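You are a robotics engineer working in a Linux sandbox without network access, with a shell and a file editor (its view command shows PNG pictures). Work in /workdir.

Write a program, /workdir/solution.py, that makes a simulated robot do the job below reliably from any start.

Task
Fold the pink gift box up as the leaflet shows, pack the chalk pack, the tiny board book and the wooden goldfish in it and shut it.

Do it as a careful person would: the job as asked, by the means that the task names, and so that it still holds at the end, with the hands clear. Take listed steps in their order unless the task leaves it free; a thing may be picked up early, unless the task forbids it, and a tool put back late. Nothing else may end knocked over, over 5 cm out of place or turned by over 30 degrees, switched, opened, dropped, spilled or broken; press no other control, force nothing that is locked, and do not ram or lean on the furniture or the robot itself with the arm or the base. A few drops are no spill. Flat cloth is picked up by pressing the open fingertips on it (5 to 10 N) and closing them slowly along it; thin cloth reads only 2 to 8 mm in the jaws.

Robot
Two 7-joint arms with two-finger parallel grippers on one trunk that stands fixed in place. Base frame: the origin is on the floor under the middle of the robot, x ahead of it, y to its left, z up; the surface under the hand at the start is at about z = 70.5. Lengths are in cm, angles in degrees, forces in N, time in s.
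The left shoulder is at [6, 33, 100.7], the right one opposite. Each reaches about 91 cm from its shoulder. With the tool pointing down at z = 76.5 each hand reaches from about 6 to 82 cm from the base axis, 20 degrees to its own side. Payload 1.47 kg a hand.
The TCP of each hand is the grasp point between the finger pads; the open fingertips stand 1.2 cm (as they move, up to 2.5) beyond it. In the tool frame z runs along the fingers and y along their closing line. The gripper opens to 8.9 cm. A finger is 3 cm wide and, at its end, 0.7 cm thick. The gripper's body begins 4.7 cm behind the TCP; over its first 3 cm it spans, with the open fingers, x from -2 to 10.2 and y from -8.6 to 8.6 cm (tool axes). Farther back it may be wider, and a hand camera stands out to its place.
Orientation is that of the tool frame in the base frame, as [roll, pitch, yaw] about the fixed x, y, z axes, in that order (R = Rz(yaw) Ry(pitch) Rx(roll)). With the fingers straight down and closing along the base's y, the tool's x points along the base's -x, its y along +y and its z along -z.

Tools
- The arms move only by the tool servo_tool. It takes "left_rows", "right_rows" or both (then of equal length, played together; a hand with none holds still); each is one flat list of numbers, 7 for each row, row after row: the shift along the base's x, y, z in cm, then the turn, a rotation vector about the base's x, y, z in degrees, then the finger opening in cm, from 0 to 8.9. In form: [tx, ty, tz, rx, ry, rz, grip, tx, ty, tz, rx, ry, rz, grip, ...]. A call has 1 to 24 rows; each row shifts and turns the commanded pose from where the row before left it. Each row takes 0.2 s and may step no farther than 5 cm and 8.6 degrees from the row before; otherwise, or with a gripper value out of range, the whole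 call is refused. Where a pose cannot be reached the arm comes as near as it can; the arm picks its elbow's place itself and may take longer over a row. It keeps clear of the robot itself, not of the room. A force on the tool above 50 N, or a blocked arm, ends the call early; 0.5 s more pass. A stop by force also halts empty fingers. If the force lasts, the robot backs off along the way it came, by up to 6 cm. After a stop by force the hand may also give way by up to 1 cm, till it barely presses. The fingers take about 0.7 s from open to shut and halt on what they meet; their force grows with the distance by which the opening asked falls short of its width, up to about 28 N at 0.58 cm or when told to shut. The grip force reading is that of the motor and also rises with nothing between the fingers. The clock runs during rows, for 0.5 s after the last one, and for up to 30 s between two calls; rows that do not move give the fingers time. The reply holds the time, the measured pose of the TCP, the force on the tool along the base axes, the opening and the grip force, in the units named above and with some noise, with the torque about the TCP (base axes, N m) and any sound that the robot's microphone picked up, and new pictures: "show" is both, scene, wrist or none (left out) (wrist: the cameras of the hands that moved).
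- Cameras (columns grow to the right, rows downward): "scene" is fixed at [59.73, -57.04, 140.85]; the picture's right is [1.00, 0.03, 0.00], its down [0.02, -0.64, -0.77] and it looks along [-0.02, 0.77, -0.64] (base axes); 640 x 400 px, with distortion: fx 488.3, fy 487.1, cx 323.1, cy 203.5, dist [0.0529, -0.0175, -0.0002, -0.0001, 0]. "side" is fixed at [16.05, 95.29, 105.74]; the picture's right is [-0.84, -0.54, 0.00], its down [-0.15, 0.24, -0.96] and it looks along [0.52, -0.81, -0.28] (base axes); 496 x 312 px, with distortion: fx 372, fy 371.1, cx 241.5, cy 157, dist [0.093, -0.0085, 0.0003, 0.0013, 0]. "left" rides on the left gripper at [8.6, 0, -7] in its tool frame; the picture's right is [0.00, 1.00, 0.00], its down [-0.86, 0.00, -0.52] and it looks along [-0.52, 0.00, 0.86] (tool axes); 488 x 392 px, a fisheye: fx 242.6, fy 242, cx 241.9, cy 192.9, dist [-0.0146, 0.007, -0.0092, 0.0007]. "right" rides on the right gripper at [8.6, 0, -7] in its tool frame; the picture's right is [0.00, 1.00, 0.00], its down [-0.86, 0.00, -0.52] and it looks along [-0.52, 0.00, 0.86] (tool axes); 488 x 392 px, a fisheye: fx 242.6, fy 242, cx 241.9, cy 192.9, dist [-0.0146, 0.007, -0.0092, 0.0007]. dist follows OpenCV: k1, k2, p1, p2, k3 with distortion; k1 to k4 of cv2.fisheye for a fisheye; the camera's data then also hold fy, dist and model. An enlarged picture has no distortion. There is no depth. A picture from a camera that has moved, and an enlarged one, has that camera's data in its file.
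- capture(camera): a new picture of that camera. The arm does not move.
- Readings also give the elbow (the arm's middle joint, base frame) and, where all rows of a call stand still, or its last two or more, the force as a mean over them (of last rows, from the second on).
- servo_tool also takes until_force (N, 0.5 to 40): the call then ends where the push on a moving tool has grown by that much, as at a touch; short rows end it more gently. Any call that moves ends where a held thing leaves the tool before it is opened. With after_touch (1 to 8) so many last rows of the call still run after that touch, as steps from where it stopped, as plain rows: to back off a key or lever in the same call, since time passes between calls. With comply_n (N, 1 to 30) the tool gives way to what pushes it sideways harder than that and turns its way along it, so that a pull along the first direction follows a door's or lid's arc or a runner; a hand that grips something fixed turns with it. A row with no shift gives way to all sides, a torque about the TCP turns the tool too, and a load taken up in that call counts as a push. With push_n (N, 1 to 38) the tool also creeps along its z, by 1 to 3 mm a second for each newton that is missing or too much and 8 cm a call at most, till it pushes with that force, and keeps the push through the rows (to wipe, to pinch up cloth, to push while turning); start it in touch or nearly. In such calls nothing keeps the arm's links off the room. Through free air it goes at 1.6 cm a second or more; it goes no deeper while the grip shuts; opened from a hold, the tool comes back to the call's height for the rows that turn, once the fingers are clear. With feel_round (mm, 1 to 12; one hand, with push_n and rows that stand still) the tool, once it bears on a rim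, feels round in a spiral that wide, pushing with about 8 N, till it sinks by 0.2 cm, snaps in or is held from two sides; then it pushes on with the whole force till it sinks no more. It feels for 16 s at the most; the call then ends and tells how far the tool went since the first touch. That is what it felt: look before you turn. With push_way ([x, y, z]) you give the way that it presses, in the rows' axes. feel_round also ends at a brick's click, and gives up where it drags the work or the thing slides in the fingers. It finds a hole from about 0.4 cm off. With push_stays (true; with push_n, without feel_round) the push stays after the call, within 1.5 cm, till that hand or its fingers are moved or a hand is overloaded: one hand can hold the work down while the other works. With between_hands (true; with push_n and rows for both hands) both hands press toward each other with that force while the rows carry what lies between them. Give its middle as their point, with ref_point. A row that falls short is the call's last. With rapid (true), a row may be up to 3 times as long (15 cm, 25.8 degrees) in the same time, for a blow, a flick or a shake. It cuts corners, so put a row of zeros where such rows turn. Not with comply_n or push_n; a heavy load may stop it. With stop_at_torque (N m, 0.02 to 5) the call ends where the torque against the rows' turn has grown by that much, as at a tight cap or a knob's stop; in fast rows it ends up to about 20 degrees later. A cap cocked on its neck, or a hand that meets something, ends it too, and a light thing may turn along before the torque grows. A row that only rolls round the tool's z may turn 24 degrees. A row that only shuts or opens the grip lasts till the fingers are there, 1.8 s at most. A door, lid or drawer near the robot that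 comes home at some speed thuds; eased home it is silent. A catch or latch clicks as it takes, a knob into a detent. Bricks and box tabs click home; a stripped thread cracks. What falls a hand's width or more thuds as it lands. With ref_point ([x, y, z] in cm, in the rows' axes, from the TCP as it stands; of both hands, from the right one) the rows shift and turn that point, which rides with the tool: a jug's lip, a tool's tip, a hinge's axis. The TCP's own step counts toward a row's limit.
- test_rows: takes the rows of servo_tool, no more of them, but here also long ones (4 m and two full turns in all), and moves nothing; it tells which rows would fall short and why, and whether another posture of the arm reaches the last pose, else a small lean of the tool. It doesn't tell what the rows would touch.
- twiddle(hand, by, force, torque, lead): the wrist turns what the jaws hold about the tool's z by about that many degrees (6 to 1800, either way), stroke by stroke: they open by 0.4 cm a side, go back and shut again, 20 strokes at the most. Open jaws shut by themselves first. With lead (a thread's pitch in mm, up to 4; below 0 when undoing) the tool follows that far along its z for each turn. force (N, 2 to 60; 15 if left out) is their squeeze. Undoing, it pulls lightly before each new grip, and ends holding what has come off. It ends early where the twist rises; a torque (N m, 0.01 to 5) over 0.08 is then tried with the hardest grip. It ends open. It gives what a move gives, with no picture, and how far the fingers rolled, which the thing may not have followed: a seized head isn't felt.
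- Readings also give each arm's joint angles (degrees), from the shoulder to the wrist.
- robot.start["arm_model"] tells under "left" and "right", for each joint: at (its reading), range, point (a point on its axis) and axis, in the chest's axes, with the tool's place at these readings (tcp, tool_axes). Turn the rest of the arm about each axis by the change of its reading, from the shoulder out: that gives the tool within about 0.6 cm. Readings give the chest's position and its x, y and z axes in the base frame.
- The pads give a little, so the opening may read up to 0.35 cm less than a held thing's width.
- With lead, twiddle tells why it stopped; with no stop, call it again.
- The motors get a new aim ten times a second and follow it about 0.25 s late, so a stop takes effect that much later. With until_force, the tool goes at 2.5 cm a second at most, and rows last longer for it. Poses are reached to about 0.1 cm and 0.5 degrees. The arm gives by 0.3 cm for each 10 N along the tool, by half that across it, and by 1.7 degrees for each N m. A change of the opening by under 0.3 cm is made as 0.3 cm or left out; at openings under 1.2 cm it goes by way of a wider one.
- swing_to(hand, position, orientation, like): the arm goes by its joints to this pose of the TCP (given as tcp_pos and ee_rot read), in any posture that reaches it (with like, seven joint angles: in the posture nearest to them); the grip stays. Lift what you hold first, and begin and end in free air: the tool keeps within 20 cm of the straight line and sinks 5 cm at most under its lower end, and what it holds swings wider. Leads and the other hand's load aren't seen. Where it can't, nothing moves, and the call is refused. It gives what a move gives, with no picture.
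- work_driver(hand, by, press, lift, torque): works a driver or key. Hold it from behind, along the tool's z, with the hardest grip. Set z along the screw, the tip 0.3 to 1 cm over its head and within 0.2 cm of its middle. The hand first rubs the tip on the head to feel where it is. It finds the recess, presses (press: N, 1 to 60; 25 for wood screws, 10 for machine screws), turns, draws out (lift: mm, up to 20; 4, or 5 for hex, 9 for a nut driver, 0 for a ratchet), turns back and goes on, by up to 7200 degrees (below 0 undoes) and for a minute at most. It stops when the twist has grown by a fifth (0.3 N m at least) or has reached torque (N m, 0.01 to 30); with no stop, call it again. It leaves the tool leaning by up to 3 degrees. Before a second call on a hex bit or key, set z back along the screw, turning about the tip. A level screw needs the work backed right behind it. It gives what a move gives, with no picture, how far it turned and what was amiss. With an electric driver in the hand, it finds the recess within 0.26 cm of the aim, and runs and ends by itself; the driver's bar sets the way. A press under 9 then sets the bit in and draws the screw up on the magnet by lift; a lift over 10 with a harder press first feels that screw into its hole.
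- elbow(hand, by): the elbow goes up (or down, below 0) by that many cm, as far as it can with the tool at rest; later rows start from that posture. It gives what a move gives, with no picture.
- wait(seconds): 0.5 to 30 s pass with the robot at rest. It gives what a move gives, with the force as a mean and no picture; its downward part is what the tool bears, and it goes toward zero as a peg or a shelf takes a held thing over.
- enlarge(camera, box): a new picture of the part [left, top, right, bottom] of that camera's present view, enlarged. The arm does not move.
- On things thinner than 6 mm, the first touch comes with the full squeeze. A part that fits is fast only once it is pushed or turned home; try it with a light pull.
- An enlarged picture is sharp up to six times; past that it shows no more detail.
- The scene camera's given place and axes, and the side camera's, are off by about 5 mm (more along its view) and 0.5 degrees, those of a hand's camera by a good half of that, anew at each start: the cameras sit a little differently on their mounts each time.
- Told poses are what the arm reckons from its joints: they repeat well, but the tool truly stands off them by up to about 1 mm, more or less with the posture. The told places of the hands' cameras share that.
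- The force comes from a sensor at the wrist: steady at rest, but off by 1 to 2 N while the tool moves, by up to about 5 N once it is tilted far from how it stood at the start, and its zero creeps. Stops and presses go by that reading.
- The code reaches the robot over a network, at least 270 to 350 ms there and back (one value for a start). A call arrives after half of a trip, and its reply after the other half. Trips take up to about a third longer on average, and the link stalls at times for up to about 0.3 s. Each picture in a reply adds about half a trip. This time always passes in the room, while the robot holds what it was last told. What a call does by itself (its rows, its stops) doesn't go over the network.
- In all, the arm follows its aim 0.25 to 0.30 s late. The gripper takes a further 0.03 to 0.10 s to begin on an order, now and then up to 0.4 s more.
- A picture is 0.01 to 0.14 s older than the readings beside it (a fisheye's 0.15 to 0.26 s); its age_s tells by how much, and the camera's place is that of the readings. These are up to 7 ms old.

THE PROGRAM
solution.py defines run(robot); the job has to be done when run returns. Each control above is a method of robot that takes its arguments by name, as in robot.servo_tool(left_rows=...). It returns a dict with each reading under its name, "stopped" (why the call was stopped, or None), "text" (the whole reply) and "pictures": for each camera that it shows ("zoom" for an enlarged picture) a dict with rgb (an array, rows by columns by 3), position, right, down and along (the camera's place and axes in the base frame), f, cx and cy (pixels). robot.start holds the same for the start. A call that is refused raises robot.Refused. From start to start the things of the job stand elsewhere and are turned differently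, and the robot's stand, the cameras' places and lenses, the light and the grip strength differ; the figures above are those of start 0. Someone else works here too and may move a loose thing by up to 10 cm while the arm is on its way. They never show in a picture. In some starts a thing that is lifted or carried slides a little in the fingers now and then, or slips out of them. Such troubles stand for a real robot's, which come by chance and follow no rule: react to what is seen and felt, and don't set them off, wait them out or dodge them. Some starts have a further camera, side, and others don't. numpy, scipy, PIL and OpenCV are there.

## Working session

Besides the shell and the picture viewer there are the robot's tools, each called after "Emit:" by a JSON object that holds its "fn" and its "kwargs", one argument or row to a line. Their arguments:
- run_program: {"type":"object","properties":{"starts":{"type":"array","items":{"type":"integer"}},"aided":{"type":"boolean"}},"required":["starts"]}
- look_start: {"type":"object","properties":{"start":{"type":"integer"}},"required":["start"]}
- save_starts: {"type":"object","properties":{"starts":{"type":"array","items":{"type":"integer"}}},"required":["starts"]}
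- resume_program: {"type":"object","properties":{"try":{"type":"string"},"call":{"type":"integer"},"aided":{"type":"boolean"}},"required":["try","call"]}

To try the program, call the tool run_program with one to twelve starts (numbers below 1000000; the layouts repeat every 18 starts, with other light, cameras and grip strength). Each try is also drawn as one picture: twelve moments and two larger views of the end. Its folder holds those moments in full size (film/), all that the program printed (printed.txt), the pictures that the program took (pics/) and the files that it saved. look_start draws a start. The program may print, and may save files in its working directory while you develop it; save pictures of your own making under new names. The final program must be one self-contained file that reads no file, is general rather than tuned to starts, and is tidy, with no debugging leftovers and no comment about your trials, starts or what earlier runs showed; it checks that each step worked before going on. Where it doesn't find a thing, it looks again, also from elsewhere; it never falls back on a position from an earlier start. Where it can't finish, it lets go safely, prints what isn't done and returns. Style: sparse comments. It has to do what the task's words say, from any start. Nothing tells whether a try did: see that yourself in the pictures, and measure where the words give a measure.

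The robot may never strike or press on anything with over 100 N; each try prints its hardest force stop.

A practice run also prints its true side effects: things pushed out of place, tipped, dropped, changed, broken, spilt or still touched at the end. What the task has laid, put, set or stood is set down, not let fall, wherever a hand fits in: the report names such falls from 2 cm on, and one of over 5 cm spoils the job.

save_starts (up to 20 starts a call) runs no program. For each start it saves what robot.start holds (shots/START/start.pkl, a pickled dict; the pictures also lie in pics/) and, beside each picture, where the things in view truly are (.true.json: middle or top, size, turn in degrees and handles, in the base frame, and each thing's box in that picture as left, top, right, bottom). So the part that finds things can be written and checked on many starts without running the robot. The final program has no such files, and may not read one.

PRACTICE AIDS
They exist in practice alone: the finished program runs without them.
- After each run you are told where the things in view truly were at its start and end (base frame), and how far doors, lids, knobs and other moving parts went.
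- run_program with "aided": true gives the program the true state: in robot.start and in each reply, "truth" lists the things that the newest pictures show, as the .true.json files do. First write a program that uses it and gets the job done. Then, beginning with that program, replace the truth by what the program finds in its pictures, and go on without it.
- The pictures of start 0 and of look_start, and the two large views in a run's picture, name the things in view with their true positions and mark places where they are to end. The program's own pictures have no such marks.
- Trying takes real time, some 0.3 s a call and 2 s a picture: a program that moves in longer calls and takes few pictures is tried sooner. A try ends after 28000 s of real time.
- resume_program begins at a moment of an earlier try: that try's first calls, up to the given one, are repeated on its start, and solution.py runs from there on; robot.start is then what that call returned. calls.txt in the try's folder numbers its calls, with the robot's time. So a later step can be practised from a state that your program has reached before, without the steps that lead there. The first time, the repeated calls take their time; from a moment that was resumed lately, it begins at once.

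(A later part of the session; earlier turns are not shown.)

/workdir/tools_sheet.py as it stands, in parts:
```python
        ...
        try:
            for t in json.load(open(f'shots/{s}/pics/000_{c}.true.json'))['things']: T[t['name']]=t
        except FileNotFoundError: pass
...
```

Emit:
{"fn": "run_program", "kwargs": {
  "starts": [0],
  "aided": true
}}

```text
start 0: the program ran to its end; ended at 5 s after 5 calls; force stops 0; side effects: none; picture: runs/002_start0/film.png
truly, at the start (base frame, cm): pink gift box middle [57.1, 28.6, 70.6], turned -70.0 degrees; chalk pack middle [59.8, -0.3, 71.9], turned -95.0 degrees; pink gift box inside top [57.4, 28.8, 70.8], turned -70.0 degrees; tiny board book middle [55.2, -11.1, 71.9], turned -78.0 degrees; wooden goldfish middle [50.9, 0.1, 71.9], turned -82.0 degrees; wooden play tray middle [55.2, -6.6, 71.2], turned -90.0 degrees; pink gift box left front ear middle [45.7, 36.0, 70.6], turned to -0.0 degrees (shut 90.0, open 0.0); pink gift box left outer wall middle [53.0, 39.6, 70.6], turned to -0.0 degrees (shut 90.0, open 0.0); pink gift box front wall middle [49.3, 25.8, 70.6], turned to 0.0 degrees (shut 90.0, open 0.0); pink gift box left wall top middle [51.9, 42.7, 70.6], turned to 0.0 degrees (shut 90.0, open 0.0); pink gift box left inner wall middle [50.8, 45.7, 70.6], turned to 0.0 degrees (shut 90.0, open 0.0); pink gift box left back ear middle [61.0, 41.6, 70.6], turned to 0.0 degrees (shut 90.0, open 0.0); pink gift box back wall middle [64.9, 31.5, 70.6], turned to -0.0 degrees (shut 90.0, open 0.0); pink gift box right front ear middle [53.2, 15.6, 70.6], turned to -0.0 degrees (shut 90.0, open 0.0); pink gift box right inner wall middle [63.3, 11.6, 70.6], turned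 to 0.0 degrees (shut 90.0, open 0.0); pink gift box right outer wall middle [61.1, 17.6, 70.6], turned to -0.0 degrees (shut 90.0, open 0.0)
truly, at the end (base frame, cm): pink gift box middle [57.1, 28.6, 70.6], turned -70.0 degrees; chalk pack middle [59.8, -0.3, 71.9], turned -95.0 degrees; pink gift box inside top [57.4, 28.8, 70.8], turned -70.0 degrees; tiny board book middle [55.2, -11.1, 71.9], turned -78.0 degrees; wooden goldfish middle [50.9, 0.1, 71.9], turned -82.0 degrees; wooden play tray middle [55.2, -6.6, 71.2], turned -90.0 degrees; pink gift box left outer wall middle [53.0, 39.6, 70.6], turned to -0.0 degrees (shut 90.0, open 0.0); pink gift box left front ear middle [45.7, 36.0, 70.6], turned to -0.0 degrees (shut 90.0, open 0.0); pink gift box left wall top middle [51.9, 42.7, 70.6], turned to 0.0 degrees (shut 90.0, open 0.0); pink gift box front wall middle [49.3, 25.8, 70.6], turned to 0.0 degrees (shut 90.0, open 0.0); pink gift box left back ear middle [61.0, 41.6, 70.6], turned to 0.0 degrees (shut 90.0, open 0.0); pink gift box left inner wall middle [50.8, 45.7, 70.6], turned to 0.0 degrees (shut 90.0, open 0.0); pink gift box back wall middle [64.9, 31.5, 70.6], turned to -0.0 degrees (shut 90.0, open 0.0); pink gift box left lid wing middle [69.2, 43.5, 70.6], turned to 0.0 degrees (shut 90.0, open 0.0); pink gift box right outer wall middle [61.1, 17.6, 70.6], turned to -0.0 degrees (shut 90.0, open 0.0); pink gift box right front ear middle [53.2, 15.6, 70.6], turned to -0.0 degrees (shut 90.0, open 0.0)
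truly, parts that move: pink gift box left front ear turns from 90 (shut) to 0 (open) degrees: -0 at the start, -0 to -0 on the way, -0 at the end; pink gift box left outer wall turns from 90 (shut) to 0 (open) degrees: -0 at the start, -0 to -0 on the way, -0 at the end; pink gift box front wall turns from 90 (shut) to 0 (open) degrees: 0 at the start, 0 to 0 on the way, 0 at the end; pink gift box left wall top turns from 90 (shut) to 0 (open) degrees: 0 at the start, 0 to 0 on the way, 0 at the end; pink gift box left inner wall turns from 90 (shut) to 0 (open) degrees: 0 at the start, 0 to 0 on the way, 0 at the end; pink gift box left back ear turns from 90 (shut) to 0 (open) degrees: 0 at the start, 0 to 0 on the way, 0 at the end; pink gift box back wall turns from 90 (shut) to 0 (open) degrees: -0 at the start, -0 to -0 on the way, -0 at the end; pink gift box right front ear turns from 90 (shut) to 0 (open) degrees: -0 at the start, -0 to -0 on the way, -0 at the end
 box inside', 'top': [57.4, 28.8, 70.8], 'size': [13.2, 8.1], 'yaw': -70.0}, {'name': 'tiny board book', 'centre': [55.2, -11.1, 71.9], 'size': [5.2, 5.2, 1.7], 'yaw': -78.0, 'tilt': 0, 'foot_top_z': [71.1, 72.8]}, {'name': 'wooden goldfish', 'centre': [50.9, 0.1, 71.9], 'size': [6.7, 3.6, 1.6], 'yaw': -82.0, 'tilt': 0, 'foot_top_z': [71.1, 72.7]}, {'name': 'wooden play tray', 'centre': [55.2, -6.6, 71.2], 'size': [27.0, 20.0, 1.4], 'yaw': -90.0, 'tilt': 0, 'foot_top_z': [70.5, 71.9]}, {'name': 'pink gift box left outer wall', 'centre': [53.0, 39.6, 70.6], 'moves': 'turns', 'axis': [0.94, 0.35, 0.0], 'pivot': [54.0, 36.9, 70.6], 'now': -0.0, 'shut_open': [90.0, 0.0]}, {'name': 'pink gift box left front ear', 'centre': [45.7, 36.0, 70.6], 'handles': [[45.4, 37.8, 70.6]], 'moves': 'turns', 'axis': [0.94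, 0.35, 0.0], 'pivot': [46.3, 33.7, 70.6], 'now': -0.0, 'shut_open': [90.0, 0.0]}, {'name': 'pink gift box left wall top', 'centre': [51.9, 42.7, 70.6], 'moves': 'turns', 'axis': [0.94, 0.35, 0.0], 'pivot': [52.0, 42.3, 70.6], 'now': 0.0, 'shut_open': [90.0, 0.0]}, {'name': 'pink gift box front wall', 'centre': [49.3, 25.8, 70.6], 'moves': 'turns', 'axis': [-0.35, 0.94, 0.0], 'pivot': [52.0, 26.7, 70.6], 'now': 0.0, 'shut_open': [90.0, 0.0]}, {'name': 'pink gift box left back ear', 'centre': [61.0, 41.6, 70.6], 'handles': [[60.0, 43.2, 70.6]], 'moves': 'turns', 'axis': [0.94, 0.35, 0.0], 'pivot': [62.0, 39.5, 70.6], 'now': 0.0, 'shut_open': [90.0, 0.0]}, {'name': 'pink gift box left inner wall', 'centre': [50.8, 45.7, 70.6], 'handles': [[50.1, 47.6, 70.6]], 'moves': 'turns', 'axis': [0.94, 0.35, 0.0], 'pivot': [51.8, 43.0, 70.6], 'now': 0.0, 'shut_open': [90.0, 0.0]}, {'name': 'pink gift box back wall', 'centre': [64.9, 31.5, 70.6], 'moves': 'turns', 'axis': [0.35, -0.94, 0.0], 'pivot': [62.1, 30.5, 70.6], 'now': -0.0, 'shut_open': [90.0, 0.0]}, {'name': 'pink gift box left lid wing', 'centre': [69.2, 43.5, 70.6], 'handles': [[69.5, 45.8, 70.6]], 'moves': 'turns', 'axis': [0.94, 0.35, 0.0], 'pivot': [69.7, 41.5, 70.6], 'now': 0.0, 'shut_open': [90.0, 0.0]}, {'name': 'pink gift box right outer wall', 'centre': [61.1, 17.6, 70.6], 'moves': 'turns', 'axis': [-0.94, -0.35, 0.0], 'pivot': [60.1, 20.3, 70.6], 'now': -0.0, 'shut_open': [90.0, 0.0]}, {'name': 'pink gift box right front ear', 'centre': [53.2, 15.6, 70.6], 'handles': [[54.2, 14.0, 70.6]], 'moves': 'turns', 'axis': [-0.94, -0.35, 0.0], 'pivot': [52.1, 17.8, 70.6], 'now': -0.0, 'shut_open': [90.0, 0.0]}]
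```

```bash
cd /workdir; ls -R runs/002_start0; cut -c1-600 runs/002_start0/printed.txt | head -60; cat runs/002_start0/calls.txt | cut -c1-200
```

```text
runs/002_start0:
calls.txt
film
film.png
pics
printed.txt
solution.py

runs/002_start0/film:
00_0s.png
01_0s.png
02_0s.png
03_4s.png
04_4s.png
05_4s.png
06_4s.png
07_4s.png
08_4s.png
09_5s.png
10_5s.png
11_5s.png

runs/002_start0/pics:
000_left.json
000_left.png
000_right.json
000_right.png
000_scene.json
000_scene.png
000_side.json
000_side.png
001_zoom.json
001_zoom.png
002_zoom.json
002_zoom.png
003_zoom.json
003_zoom.png
004_left.json
004_left.png
004_scene.json
004_scene.png
005_zoom.json
005_zoom.png
[{'name': 'pink gift box', 'centre': [57.1, 28.6, 70.6], 'size': [17.6, 10.8, 0.3], 'yaw': -70.0, 'tilt': 0, 'foot_top_z': [70.5, 70.8]}, {'name': 'chalk pack', 'centre': [59.8, -0.3, 71.9], 'size': [7.5, 4.2, 1.6], 'yaw': -95.0, 'tilt': 0, 'foot_top_z': [71.1, 72.7]}, {'name': 'pink gift box inside', 'top': [57.4, 28.8, 70.8], 'size': [13.2, 8.1], 'yaw': -70.0}, {'name': 'tiny board book', 'centre': [55.2, -11.1, 71.9], 'size': [5.2, 5.2, 1.7], 'yaw': -78.0, 'tilt': 0, 'foot_top_z': [71.1, 72.8]}, {'name': 'wooden goldfish', 'centre': [50.9, 0.1, 71.9], 'size': [6.7, 3.6, 1.6], 'yaw': -82.0, 
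1.82 times; it has an f, cx and cy of its own
{'position': array([ 59.73, -57.04, 140.85]), 'right': array([0.9995, 0.0307, 0.    ]), 'down': array([ 0.0198, -0.6424, -0.7661]), 'along': array([-0.0235,  0.7658, -0.6427]), 'f': 886.6, 'cx': 46.3, 'cy': 330.5, 'age_s': 0.104, 'rgb': (397, 640, 3)}
t: 4.4
left_tcp_pos: [52.96, 34.62, 102.71]
left_ee_rot: [-180.0, 47.8, 179.8]
left_wrist_force: [-0.1, -0.6, 0.0]
left_mean force: [0.01, -0.46, 0.0]
left_moment: [0.03, -0.01, 0.02]
left_grip_width: 8.88
left_gripper_force: 0.0
left_joint angles: [-13.2, -25.4, 16.5, 152.3, 39.6, 5.6, 146.8]
left_elbow: [-1.51, 29.72, 129.29]
right_tcp_pos: [49.58, -8.08, 102.17]
right_ee_rot: [179.9, 0.0, -180.0]
right_wrist_force: [-0.1, 0.2, -0.1]
right_mean force: [-0.04, 0.12, -0.16]
right_moment: [-0.03, -0.01, 0.0]
right_grip_width: 8.88
right_gripper_force: 0.0
right_joint angles: [7.8, 4.9, 23.0, 102.5, -2.0, 72.9, -148.7]
right_elbow: [13.01, -30.0, 129.51]
left joints allow a turn about the tool's z of: [360.0, -50.0]
chest position: [-0.01, -0.01, 100.71]
chest axes: [[1.0, 0.0, 0.0], [0.0, 1.0, 0.0], [0.0, 0.0, 1.0]]
2.64 times; it has an f, cx and cy of its own
[{'name': 'pink gift box', 'centre': [57.1, 28.6, 70.6], 'size': [17.6, 10.8, 0.3], 'yaw': -70.0, 'tilt': 0, 'foot_top_z': [70.5, 70.8]}, {'name': 'chalk pack', 'centre': [59.8, -0.3, 71.9], 'size': [7.5, 4.2, 1.6], 'yaw': -95.0, 'tilt': 0, 'foot_top_z': [71.1, 72.7]}, {'name': 'pink gift box inside', 'top': [57.4, 28.8, 70.8], 'size': [13.2, 8.1], 'yaw': -70.0}, {'name': 'tiny board book', 'centre': [55.2, -11.1, 71.9], 'size': [5.2, 5.2, 1.7], 'yaw': -78.0, 'tilt': 0, 'foot_top_z': [71.1, 72.8]}, {'name': 'wooden goldfish', 'centre': [50.9, 0.1, 71.9], 'size': [6.7, 3.6, 1.6], 'yaw': -82.0, 
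1 0.2 s enlarge
2 0.7 s enlarge
3 1.2 s enlarge
4 4.4 s servo_tool
5 5.0 s enlarge
```

View /workdir/runs/002_start0/pics/005_zoom.png

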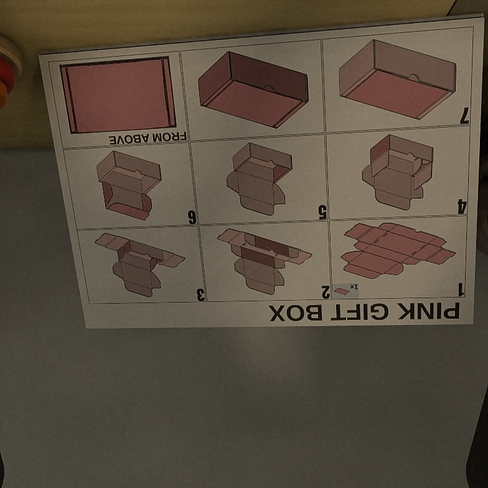

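View /workdir/runs/002_start0/pics/003_zoom.png

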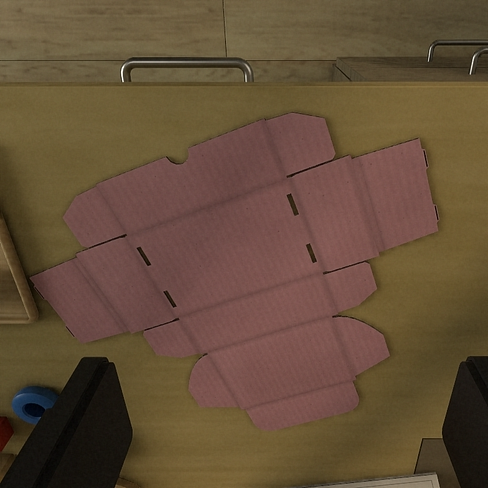

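View /workdir/runs/002_start0/pics/004_left.png

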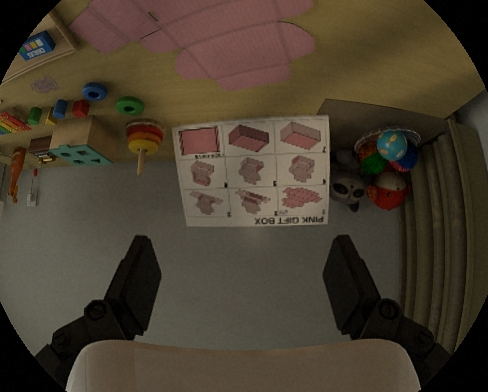

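```bash
cd /workdir; cat > solution.py <<'E'
import numpy as np, cv2, pickle
def run(robot):
    P={}
    r=robot.servo_tool(left_rows=[0.8,-0.7,-1,0,3.9,0,8.9]*8+[0,0,0,0,0,0,8.9]*3,show='both')
    P['top']=r['pictures']['left']
    print(r['text'])
    r=robot.servo_tool(left_rows=[0,0,0,0,-3.9,0,8.9]*8+[0,0,0,0,0,0,8.9]*3,show='both')
    P['top2']=r['pictures']['left']
    for i,b in enumerate([[100,40,250,190],[230,40,380,190],[100,150,250,300],[230,150,380,300],[90,30,390,330]]):
        P['z%d'%i]=robot.enlarge(camera='left',box=b)['pictures']['zoom']
    r=robot.servo_tool(left_rows=[2,0.3,-0.3,0,-4,0,8.9]*8+[0,0,0,0,0,0,8.9]*3,show='both')
    P['leaf']=r['pictures']['left']
    for j in range(3):
      for i in range(3):
        x=130+i*72;y=100+j*50
        P['l%d%d'%(j,i)]=robot.enlarge(camera='left',box=[x,y,x+90,y+90])['pictures']['zoom']
    pickle.dump(P,open('P.pkl','wb'))
E
```

```text
(no output)
```

Emit:
{"fn": "run_program", "kwargs": {
  "starts": [0]
}}

```text
start 0: the program ran to its end; ended at 17 s after 17 calls; force stops 0; side effects: none; picture: runs/003_start0/film.png
truly, at the start (base frame, cm): pink gift box middle [57.1, 28.6, 70.6], turned -70.0 degrees; chalk pack middle [59.8, -0.3, 71.9], turned -95.0 degrees; pink gift box inside top [57.4, 28.8, 70.8], turned -70.0 degrees; tiny board book middle [55.2, -11.1, 71.9], turned -78.0 degrees; wooden goldfish middle [50.9, 0.1, 71.9], turned -82.0 degrees; wooden play tray middle [55.2, -6.6, 71.2], turned -90.0 degrees; pink gift box left front ear middle [45.7, 36.0, 70.6], turned to -0.0 degrees (shut 90.0, open 0.0); pink gift box left outer wall middle [53.0, 39.6, 70.6], turned to -0.0 degrees (shut 90.0, open 0.0); pink gift box front wall middle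 [49.3, 25.8, 70.6], turned to 0.0 degrees (shut 90.0, open 0.0); pink gift box left wall top middle [51.9, 42.7, 70.6], turned to 0.0 degrees (shut 90.0, open 0.0); pink gift box left inner wall middle [50.8, 45.7, 70.6], turned to 0.0 degrees (shut 90.0, open 0.0); pink gift box left back ear middle [61.0, 41.6, 70.6], turned to 0.0 degrees (shut 90.0, open 0.0); pink gift box back wall middle [64.9, 31.5, 70.6], turned to -0.0 degrees (shut 90.0, open 0.0); pink gift box right front ear middle [53.2, 15.6, 70.6], turned to -0.0 degrees (shut 90.0, open 0.0); pink gift box right inner wall middle [63.3, 11.6, 70.6], turned to 0.0 degrees (shut 90.0, open 0.0); pink gift box right outer wall middle [61.1, 17.6, 70.6], turned to -0.0 degrees (shut 90.0, open 0.0)
truly, at the end (base frame, cm): pink gift box middle [57.1, 28.6, 70.6], turned -70.0 degrees; chalk pack middle [59.8, -0.3, 71.9], turned -95.0 degrees; pink gift box inside top [57.4, 28.8, 70.8], turned -70.0 degrees; tiny board book middle [55.2, -11.1, 71.9], turned -78.0 degrees; wooden goldfish middle [50.9, 0.1, 71.9], turned -82.0 degrees; pink gift box back wall middle [64.9, 31.5, 70.6], turned to -0.0 degrees (shut 90.0, open 0.0); pink gift box lid middle [72.5, 34.3, 70.6], turned to -0.0 degrees (shut 90.0, open 0.0); pink gift box right back ear middle [68.5, 21.2, 70.6], turned to 0.0 degrees (shut 90.0, open 0.0); pink gift box right lid wing middle [75.9, 25.1, 70.6], turned to 0.0 degrees (shut 90.0, open 0.0); pink gift box left back ear middle [61.0, 41.6, 70.6], turned to 0.0 degrees (shut 90.0, open 0.0); pink gift box left lid wing middle [69.2, 43.5, 70.6], turned to 0.0 degrees (shut 90.0, open 0.0); pink gift box tuck flap middle [79.8, 37.0, 70.6], turned to -0.0 degrees (shut 90.0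, open 0.0); pink gift box right outer wall middle [61.1, 17.6, 70.6], turned to -0.0 degrees (shut 90.0, open 0.0); pink gift box left outer wall middle [53.0, 39.6, 70.6], turned to -0.0 degrees (shut 90.0, open 0.0); pink gift box right wall top middle [62.2, 14.6, 70.6], turned to 0.0 degrees (shut 90.0, open 0.0); pink gift box front wall middle [49.3, 25.8, 70.6], turned to 0.0 degrees (shut 90.0, open 0.0)
truly, parts that move: pink gift box left front ear turns from 90 (shut) to 0 (open) degrees: -0 at the start, -0 to -0 on the way, -0 at the end; pink gift box left outer wall turns from 90 (shut) to 0 (open) degrees: -0 at the start, -0 to -0 on the way, -0 at the end; pink gift box front wall turns from 90 (shut) to 0 (open) degrees: 0 at the start, 0 to 0 on the way, 0 at the end; pink gift box left wall top turns from 90 (shut) to 0 (open) degrees: 0 at the start, 0 to 0 on the way, 0 at the end; pink gift box left inner wall turns from 90 (shut) to 0 (open) degrees: 0 at the start, 0 to 0 on the way, 0 at the end; pink gift box left back ear turns from 90 (shut) to 0 (open) degrees: 0 at the start, 0 to 0 on the way, 0 at the end; pink gift box back wall turns from 90 (shut) to 0 (open) degrees: -0 at the start, -0 to -0 on the way, -0 at the end; pink gift box right front ear turns from 90 (shut) to 0 (open) degrees: -0 at the start, -0 to -0 on the way, -0 at the end
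t: 3.1
left_tcp_pos: [51.39, 29.05, 94.74]
left_ee_rot: [-179.8, -31.4, 179.7]
left_wrist_force: [-0.1, 0.1, 0.6]
left_mean force: [0.12, -0.09, 0.64]
left_moment: [0.01, -0.04, 0.03]
left_grip_width: 8.88
left_gripper_force: 0.0
left_joint angles: [-133.8, -38.8, 120.5, 85.0, 25.2, 105.8, 163.4]
left_elbow: [23.39, 21.42, 121.89]
right_tcp_pos: [49.57, -8.07, 102.18]
right_ee_rot: [179.9, 0.0, -180.0]
right_wrist_force: [-0.2, 0.3, 0.1]
right_mean force: [-0.17, 0.19, 0.05]
right_moment: [-0.04, -0.03, 0.0]
right_grip_width: 8.88
right_gripper_force: 0.0
right_joint angles: [7.8, 4.9, 23.0, 102.5, -2.0, 72.9, -148.7]
right_elbow: [13.01, -30.0, 129.51]
left joints allow a turn about the tool's z of: [350.0, -40.0]
chest position: [-0.01, -0.01, 100.71]
chest axes: [[1.0, 0.0, 0.0], [0.0, 1.0, 0.0], [0.0, 0.0, 1.0]]
```

```bash
cd /workdir; ls runs/003_start0; python3 -c "
import pickle,cv2,numpy as np,glob
P=pickle.load(open(glob.glob('runs/003_start0/**/P.pkl',recursive=True)[0],'rb'))
def f(k): return np.clip(P[k]['rgb'][::-1,::-1,::-1]*1.8,0,255).astype(np.uint8)
cv2.imwrite('v/leaf.jpg',np.vstack([np.hstack([f('l%d%d'%(j,i)) for i in (2,1,0)]) for j in (2,1,0)]))
cv2.imwrite('v/blank.jpg',np.hstack([np.vstack([np.hstack([f('z3'),f('z2')]),np.hstack([f('z1'),f('z0')])])]))
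"
```

```text
P.pkl
calls.txt
film
film.png
pics
printed.txt
solution.py
```

View /workdir/v/leaf.jpg

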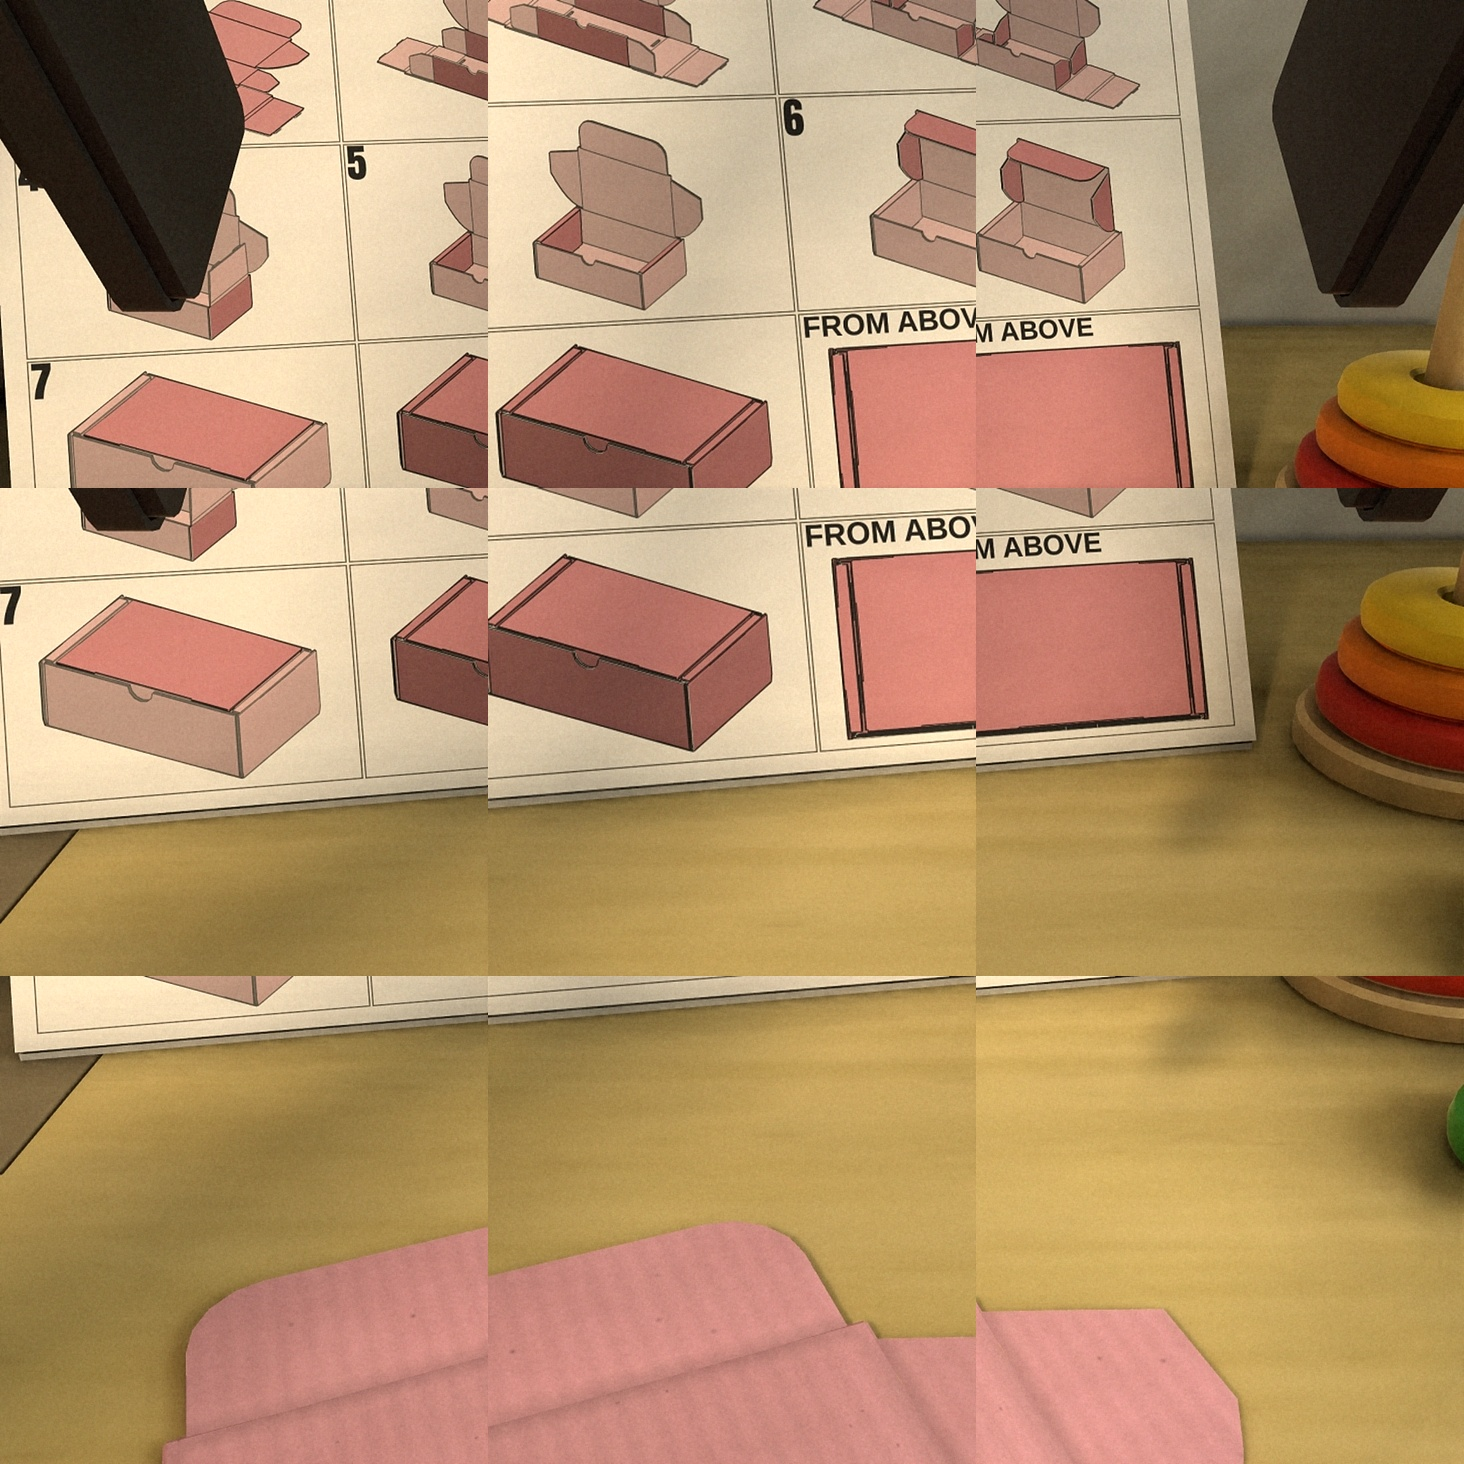

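View /workdir/v/blank.jpg

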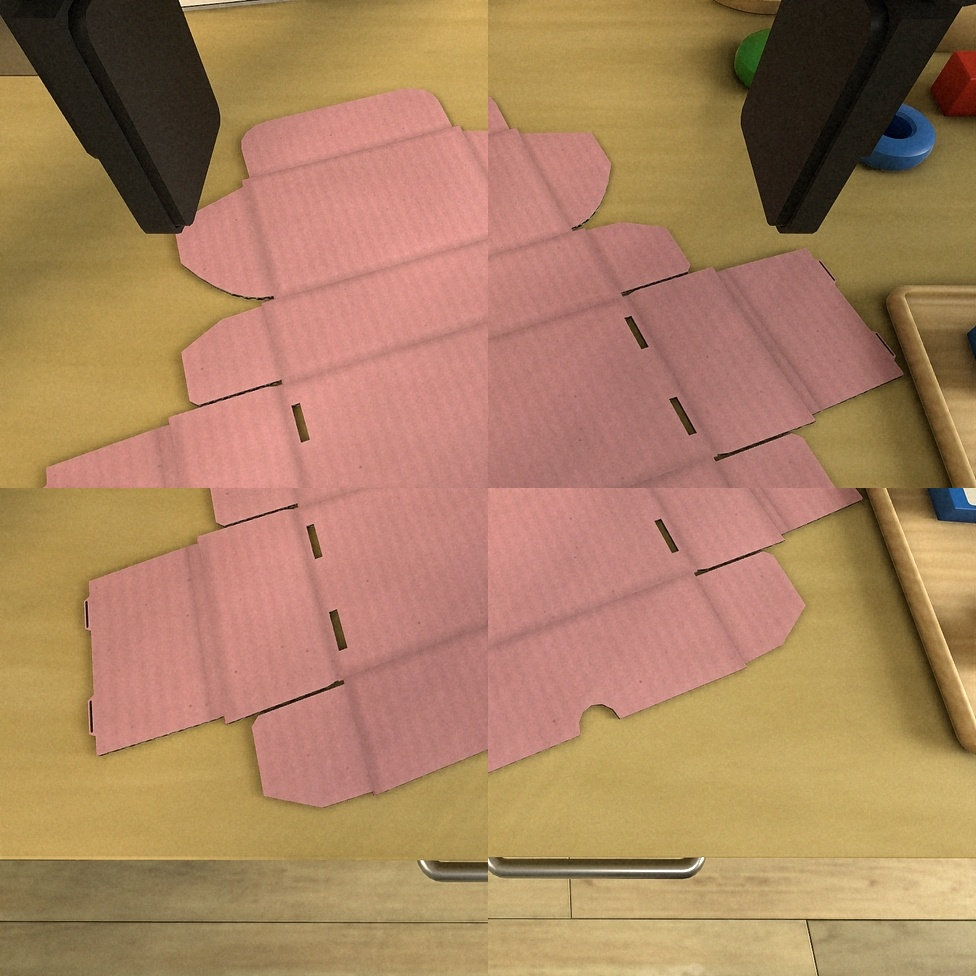

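```bash
cd /workdir; cat > tools_geom.py <<'E'
import pickle, numpy as np, cv2, json, glob
from collections import defaultdict
A=defaultdict(lambda: defaultdict(list))
for s in range(18):
    T={}
    for c in ['scene','left','right','side']:
        for t in json.load(open(f'shots/{s}/pics/000_{c}.true.json'))['things']: T[t['name']]=t
    b=T['pink gift box']; c=np.array(b['centre']); 
    ax=[t for n,t in T.items() if 'right' in n and 'gift' in n]
    a=np.radians(b['yaw']+90)
    R=np.array([[np.cos(a),-np.sin(a),0],[np.sin(a),np.cos(a),0],[0,0,1]])
    for n,t in T.items():
        if 'gift box ' in n:
            for k in ['centre','pivot','top']:
                if k in t: A[n][k].append(R.T@(np.array(t[k])-c))
            if 'handles' in t: A[n]['h'].append(R.T@(np.array(t['handles'][0])-c))
for n,d in sorted(A.items()):
    print(n[14:].ljust(18),{k:np.round(np.mean(v,0),2).tolist() for k,v in d.items()},len(list(d.values())[0]))
P=pickle.load(open('runs/003_start0/P.pkl','rb'))
a=np.radians(20.3);c=np.array([57.08,28.6,70.75])
S=30
U,V=np.meshgrid(np.arange(28,-13,-1/S),np.arange(23,-23,-1/S),indexing='ij')
W=c+U[...,None]*np.array([np.cos(a),np.sin(a),0])+V[...,None]*np.array([-np.sin(a),np.cos(a),0])
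out=np.zeros(U.shape+(3,),np.uint8)
for k in ['z4','z0','z1','z2','z3']:
    p=P[k];d=W-p['position'];z=d@p['along']
    x=(p['cx']+p['f']*(d@p['right'])/z).astype(np.float32);y=(p['cy']+p['f']*(d@p['down'])/z).astype(np.float32)
    im=cv2.remap(p['rgb'],x,y,cv2.INTER_LINEAR)
    m=(x>1)&(y>1)&(x<p['rgb'].shape[1]-2)&(y<p['rgb'].shape[0]-2)
    out[m]=im[m]
out=np.clip(out[:,:,::-1]*1.8,0,255).astype(np.uint8)
for u in range(-12,28,2):
    cv2.line(out,(0,(28-u)*S),(out.shape[1],(28-u)*S),(255,255,255) if u else (0,0,0),1) if u%4==0 else None;cv2.putText(out,str(u),(2,(28-u)*S),0,0.5,(0,0,0),1)
for v in range(-22,23,2):
    cv2.line(out,((23-v)*S,0),((23-v)*S,out.shape[0]),(255,255,255) if v else (0,0,0),1) if v%4==0 else None;cv2.putText(out,str(v),((23-v)*S,12),0,0.5,(0,0,0),1)
cv2.imwrite('v/rect.jpg',out)
E
python3 tools_geom.py
```

```text
back wall          {'centre': [8.33, 0.02, 0.0], 'pivot': [5.41, 0.02, 0.0]} 12
front wall         {'centre': [-8.26, 0.0, 0.0], 'pivot': [-5.39, 0.0, 0.0]} 17
inside             {'top': [0.4, 0.02, 0.2]} 18
left back ear      {'centre': [8.14, 10.87, 0.0], 'pivot': [8.36, 8.53, 0.0], 'h': [7.74, 12.71, 0.0]} 7
left front ear     {'centre': [-8.15, 10.86, 0.0], 'pivot': [-8.37, 8.49, 0.0], 'h': [-7.77, 12.68, 0.0]} 12
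left inner wall    {'centre': [-0.02, 18.19, 0.0], 'pivot': [-0.02, 15.32, 0.0], 'h': [-0.03, 20.26, 0.0]} 6
left outer wall    {'centre': [-0.01, 11.74, 0.0], 'pivot': [0.0, 8.84, 0.0]} 12
left wall top      {'centre': [-0.01, 15.0, 0.0], 'pivot': [-0.01, 14.64, 0.0]} 11
right back ear     {'centre': [8.19, -10.84, 0.0], 'pivot': [8.38, -8.48, 0.0], 'h': [7.78, -12.67, 0.0]} 7
right front ear    {'centre': [-8.15, -10.87, 0.0], 'pivot': [-8.37, -8.49, 0.0], 'h': [-7.76, -12.7, 0.0]} 18
right inner wall   {'centre': [0.01, -18.17, 0.0], 'pivot': [0.02, -15.3, 0.0], 'h': [0.02, -20.25, 0.0]} 11
right lid wing     {'centre': [16.46, -9.95, 0.0], 'pivot': [16.29, -7.82, 0.0], 'h': [17.53, -11.96, 0.0]} 2
right outer wall   {'centre': [0.02, -11.73, 0.0], 'pivot': [0.01, -8.82, 0.0]} 16
right wall top     {'centre': [0.03, -14.98, 0.0], 'pivot': [0.01, -14.65, 0.0]} 14
```

View /workdir/v/rect.jpg

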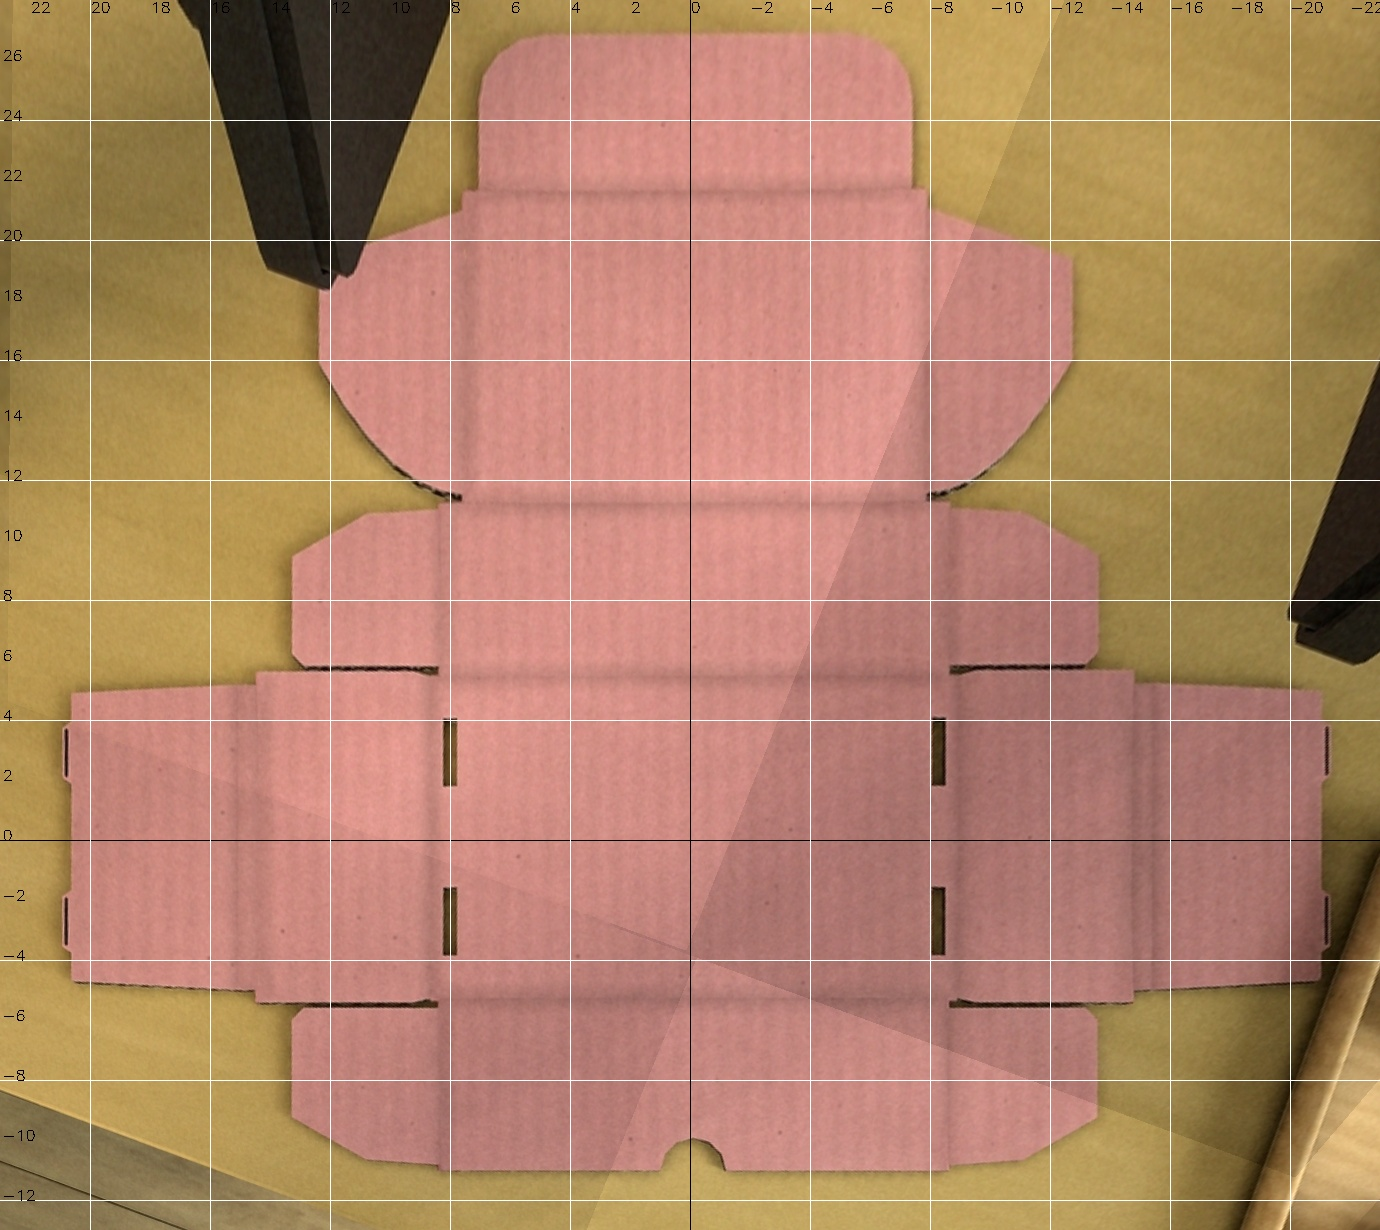

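```bash
cd /workdir; mkdir -p dev; cat > dev/lib.py <<'E'
import numpy as np, cv2, pickle
from scipy.spatial.transform import Rotation as Rot
def rot(v): return Rot.from_rotvec(np.radians(np.asarray(v,float))).as_matrix()
def rotvec(R): return np.degrees(Rot.from_matrix(R).as_rotvec())
def Rx(a): return rot([a,0,0])
def Ry(a): return rot([0,a,0])
def Rz(a): return rot([0,0,a])
def V(*a): return np.array(a,float)
DOWN=np.diag([-1.,1,-1])
def tip_len(w):
    q=np.arccos((w/2+2.6-3.5)/5.5)
    return 5.91+5.5*np.sin(q)+6.1-15.0
class Bot:
    def __init__(s,robot):
        s.robot=robot; s.r=robot.start; s.take(robot.start)
        s.grip={h:min(8.9,max(0,s.r[h+'_grip_width'])) for h in ('left','right')}
        s.truth={}
    def take(s,r):
        if 'left_tcp_pos' in r: s.r=r
        s.last=r
        return r
    def pose(s,h):
        return np.array(s.r[h+'_tcp_pos']),Rot.from_euler('xyz',s.r[h+'_ee_rot'],degrees=True).as_matrix()
    def tip(s,h):
        p,R=s.pose(h); return p+R[:,2]*tip_len(s.r[h+'_grip_width'])
    def F(s,h): return np.array(s.r.get(h+'_mean force',s.r[h+'_wrist_force']))
    def rows(s,h,way,step,turn):
        p,R=s.pose(h); g=s.grip[h]; out=[]
        for w in way:
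            p1,R1,g1=w[:3]
            st=w[3] if len(w)>3 else step
            if p1 is None: p1=p
            if R1 is None: R1=R
            if g1 is None: g1=g
            d=np.asarray(p1)-p; rv=rotvec(R1@R.T)
            n=max(1,int(np.ceil(max(np.linalg.norm(d)/st,np.linalg.norm(rv)/turn)-1e-6)))
            for i in range(n): out.append([*(d/n),*(rv/n),g+(g1-g)*(i+1)/n])
            p,R,g=np.asarray(p1),R1,g1
        return out
    def go(s,left=None,right=None,step=3.,turn=7.,rest=0,log=None,**kw):
        R={h:s.rows(h,w,step,turn) for h,w in (('left',left),('right',right)) if w is not None}
        n=max(len(v) for v in R.values())+rest
        for h,v in R.items():
            while len(v)<n: v.append([0]*6+[v[-1][6]])
        for i in range(0,n,24):
            k=dict(kw)
            if i+24<n: k.pop('show',None)
            r=s.take(s.robot.servo_tool(**{h+'_rows':[float(x) for row in v[i:i+24] for x in row] for h,v in R.items()},**k))
            for h,v in R.items(): s.grip[h]=v[min(i+23,n-1)][6]
            if r['stopped']: print('   stopped:',r['stopped']); break
        if log is not None: s.log(log,list(R))
        return r
    def log(s,tag,hs=('left','right')):
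        print(tag,'t',s.r['t'],*[f"{h[0]} tcp {s.r[h+'_tcp_pos']} rot {s.r[h+'_ee_rot']} F {s.F(h).round(2).tolist()} w {s.r[h+'_grip_width']}" for h in hs],s.angles())
    def angles(s):
        return ' '.join(''.join(w[0] for w in t['name'][14:].split())+'=%.0f'%t['now'] for t in s.last.get('truth',[]) if 'now' in t and 'gift' in t['name'] and abs(t['now'])>0.5)
    def zoom(s,cam,P,half):
        c=s.robot.start['pictures'][cam] if cam in('scene','side') else s.cam(cam)
        x,y=project(c,P); H,W=c['rgb'].shape[:2]
        hw=half*c['f']/np.linalg.norm(P-c['position']); hh=hw*H/W if cam in('scene','side') else hw
        b=[int(max(0,x-hw)),int(max(0,y-hh)),int(min(W,x+hw)),int(min(H,y+hh))]
        return s.take(s.robot.enlarge(camera=cam,box=b))['pictures']['zoom']
    def cam(s,h):
        c=dict(s.c0[h]) if hasattr(s,'c0') else dict(rgb=np.zeros((392,488,3)),f=242.6,fy=242.,cx=241.9,cy=192.9,model='fisheye',dist=[-0.0146,0.007,-0.0092,0.0007])
        p,R=s.pose(h)
        c.update(position=p+R@V(8.6,0,-7),right=R@V(0,1,0),down=R@V(-.856,0,-.517),along=R@V(-.517,0,.856))
        return c
def project(c,P):
    d=np.asarray(P,float)-c['position']; x,y,z=d@c['right'],d@c['down'],d@c['along']
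    if c.get('model')=='fisheye':
        r=np.hypot(x,y)+1e-9; t=np.arctan2(r,z); k=c['dist']
        sc=t*(1+k[0]*t**2+k[1]*t**4+k[2]*t**6+k[3]*t**8)/r
    else:
        sc=1/z
        if 'dist' in c:
            r2=(x*x+y*y)*sc*sc; sc=sc*(1+c['dist'][0]*r2+c['dist'][1]*r2*r2)
    return np.stack([c['cx']+c['f']*x*sc,c['cy']+c.get('fy',c['f'])*y*sc],-1)
E
cat > dev/e1.py <<'E'
def run(robot):
    b=Bot(robot); P={}
    c=robot.start['pictures']['scene']
    p=V(58,-22,108)
    d=p-c['position']; d/=np.linalg.norm(d)
    # tool x along the view direction
    z=V(0,0,-1)-d*(-d[2]); z/=np.linalg.norm(z)
    x=d; R=np.c_[x,np.cross(z,x),z]
    print(R)
    r=b.take(robot.swing_to(hand='right',position=p.tolist(),orientation=Rot.from_matrix(R).as_euler('xyz',degrees=True).tolist()))
    print(r['text'])
    for g in (8.9,4.5,0):
        b.go(right=[(p,R,g)],rest=5,log='g')
        P['a%g'%g]=b.zoom('scene',p-z*5,15)
    P['tipa']=b.zoom('scene',p,6)
    R2=R@Rz(90)
    b.go(right=[(p,R2,0)],rest=3,log='g')
    P['b']=b.zoom('scene',p-z*6,17)
    P['tipb']=b.zoom('scene',p,6)
    P['pose']=(p,R,R2)
    pickle.dump(P,open('P.pkl','wb'))
    # table touch
    for g in (8.9,6,3,1.5,0):
        b.go(left=[(V(52,56,76),DOWN,g)],rest=4,log='above')
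        r=b.go(left=[(V(52,56,70.5+tip_len(g)-0.5),DOWN,g)],step=0.2,until_force=3,log='touch')
        b.take(robot.wait(seconds=0.6)); b.log('wait',['left']); print(b.tip('left'))
        if g==0: print(r['text'])
        b.go(left=[(V(52,56,76),DOWN,g)])
E
cat dev/lib.py dev/e1.py > solution.py
```

```text
(no output)
```

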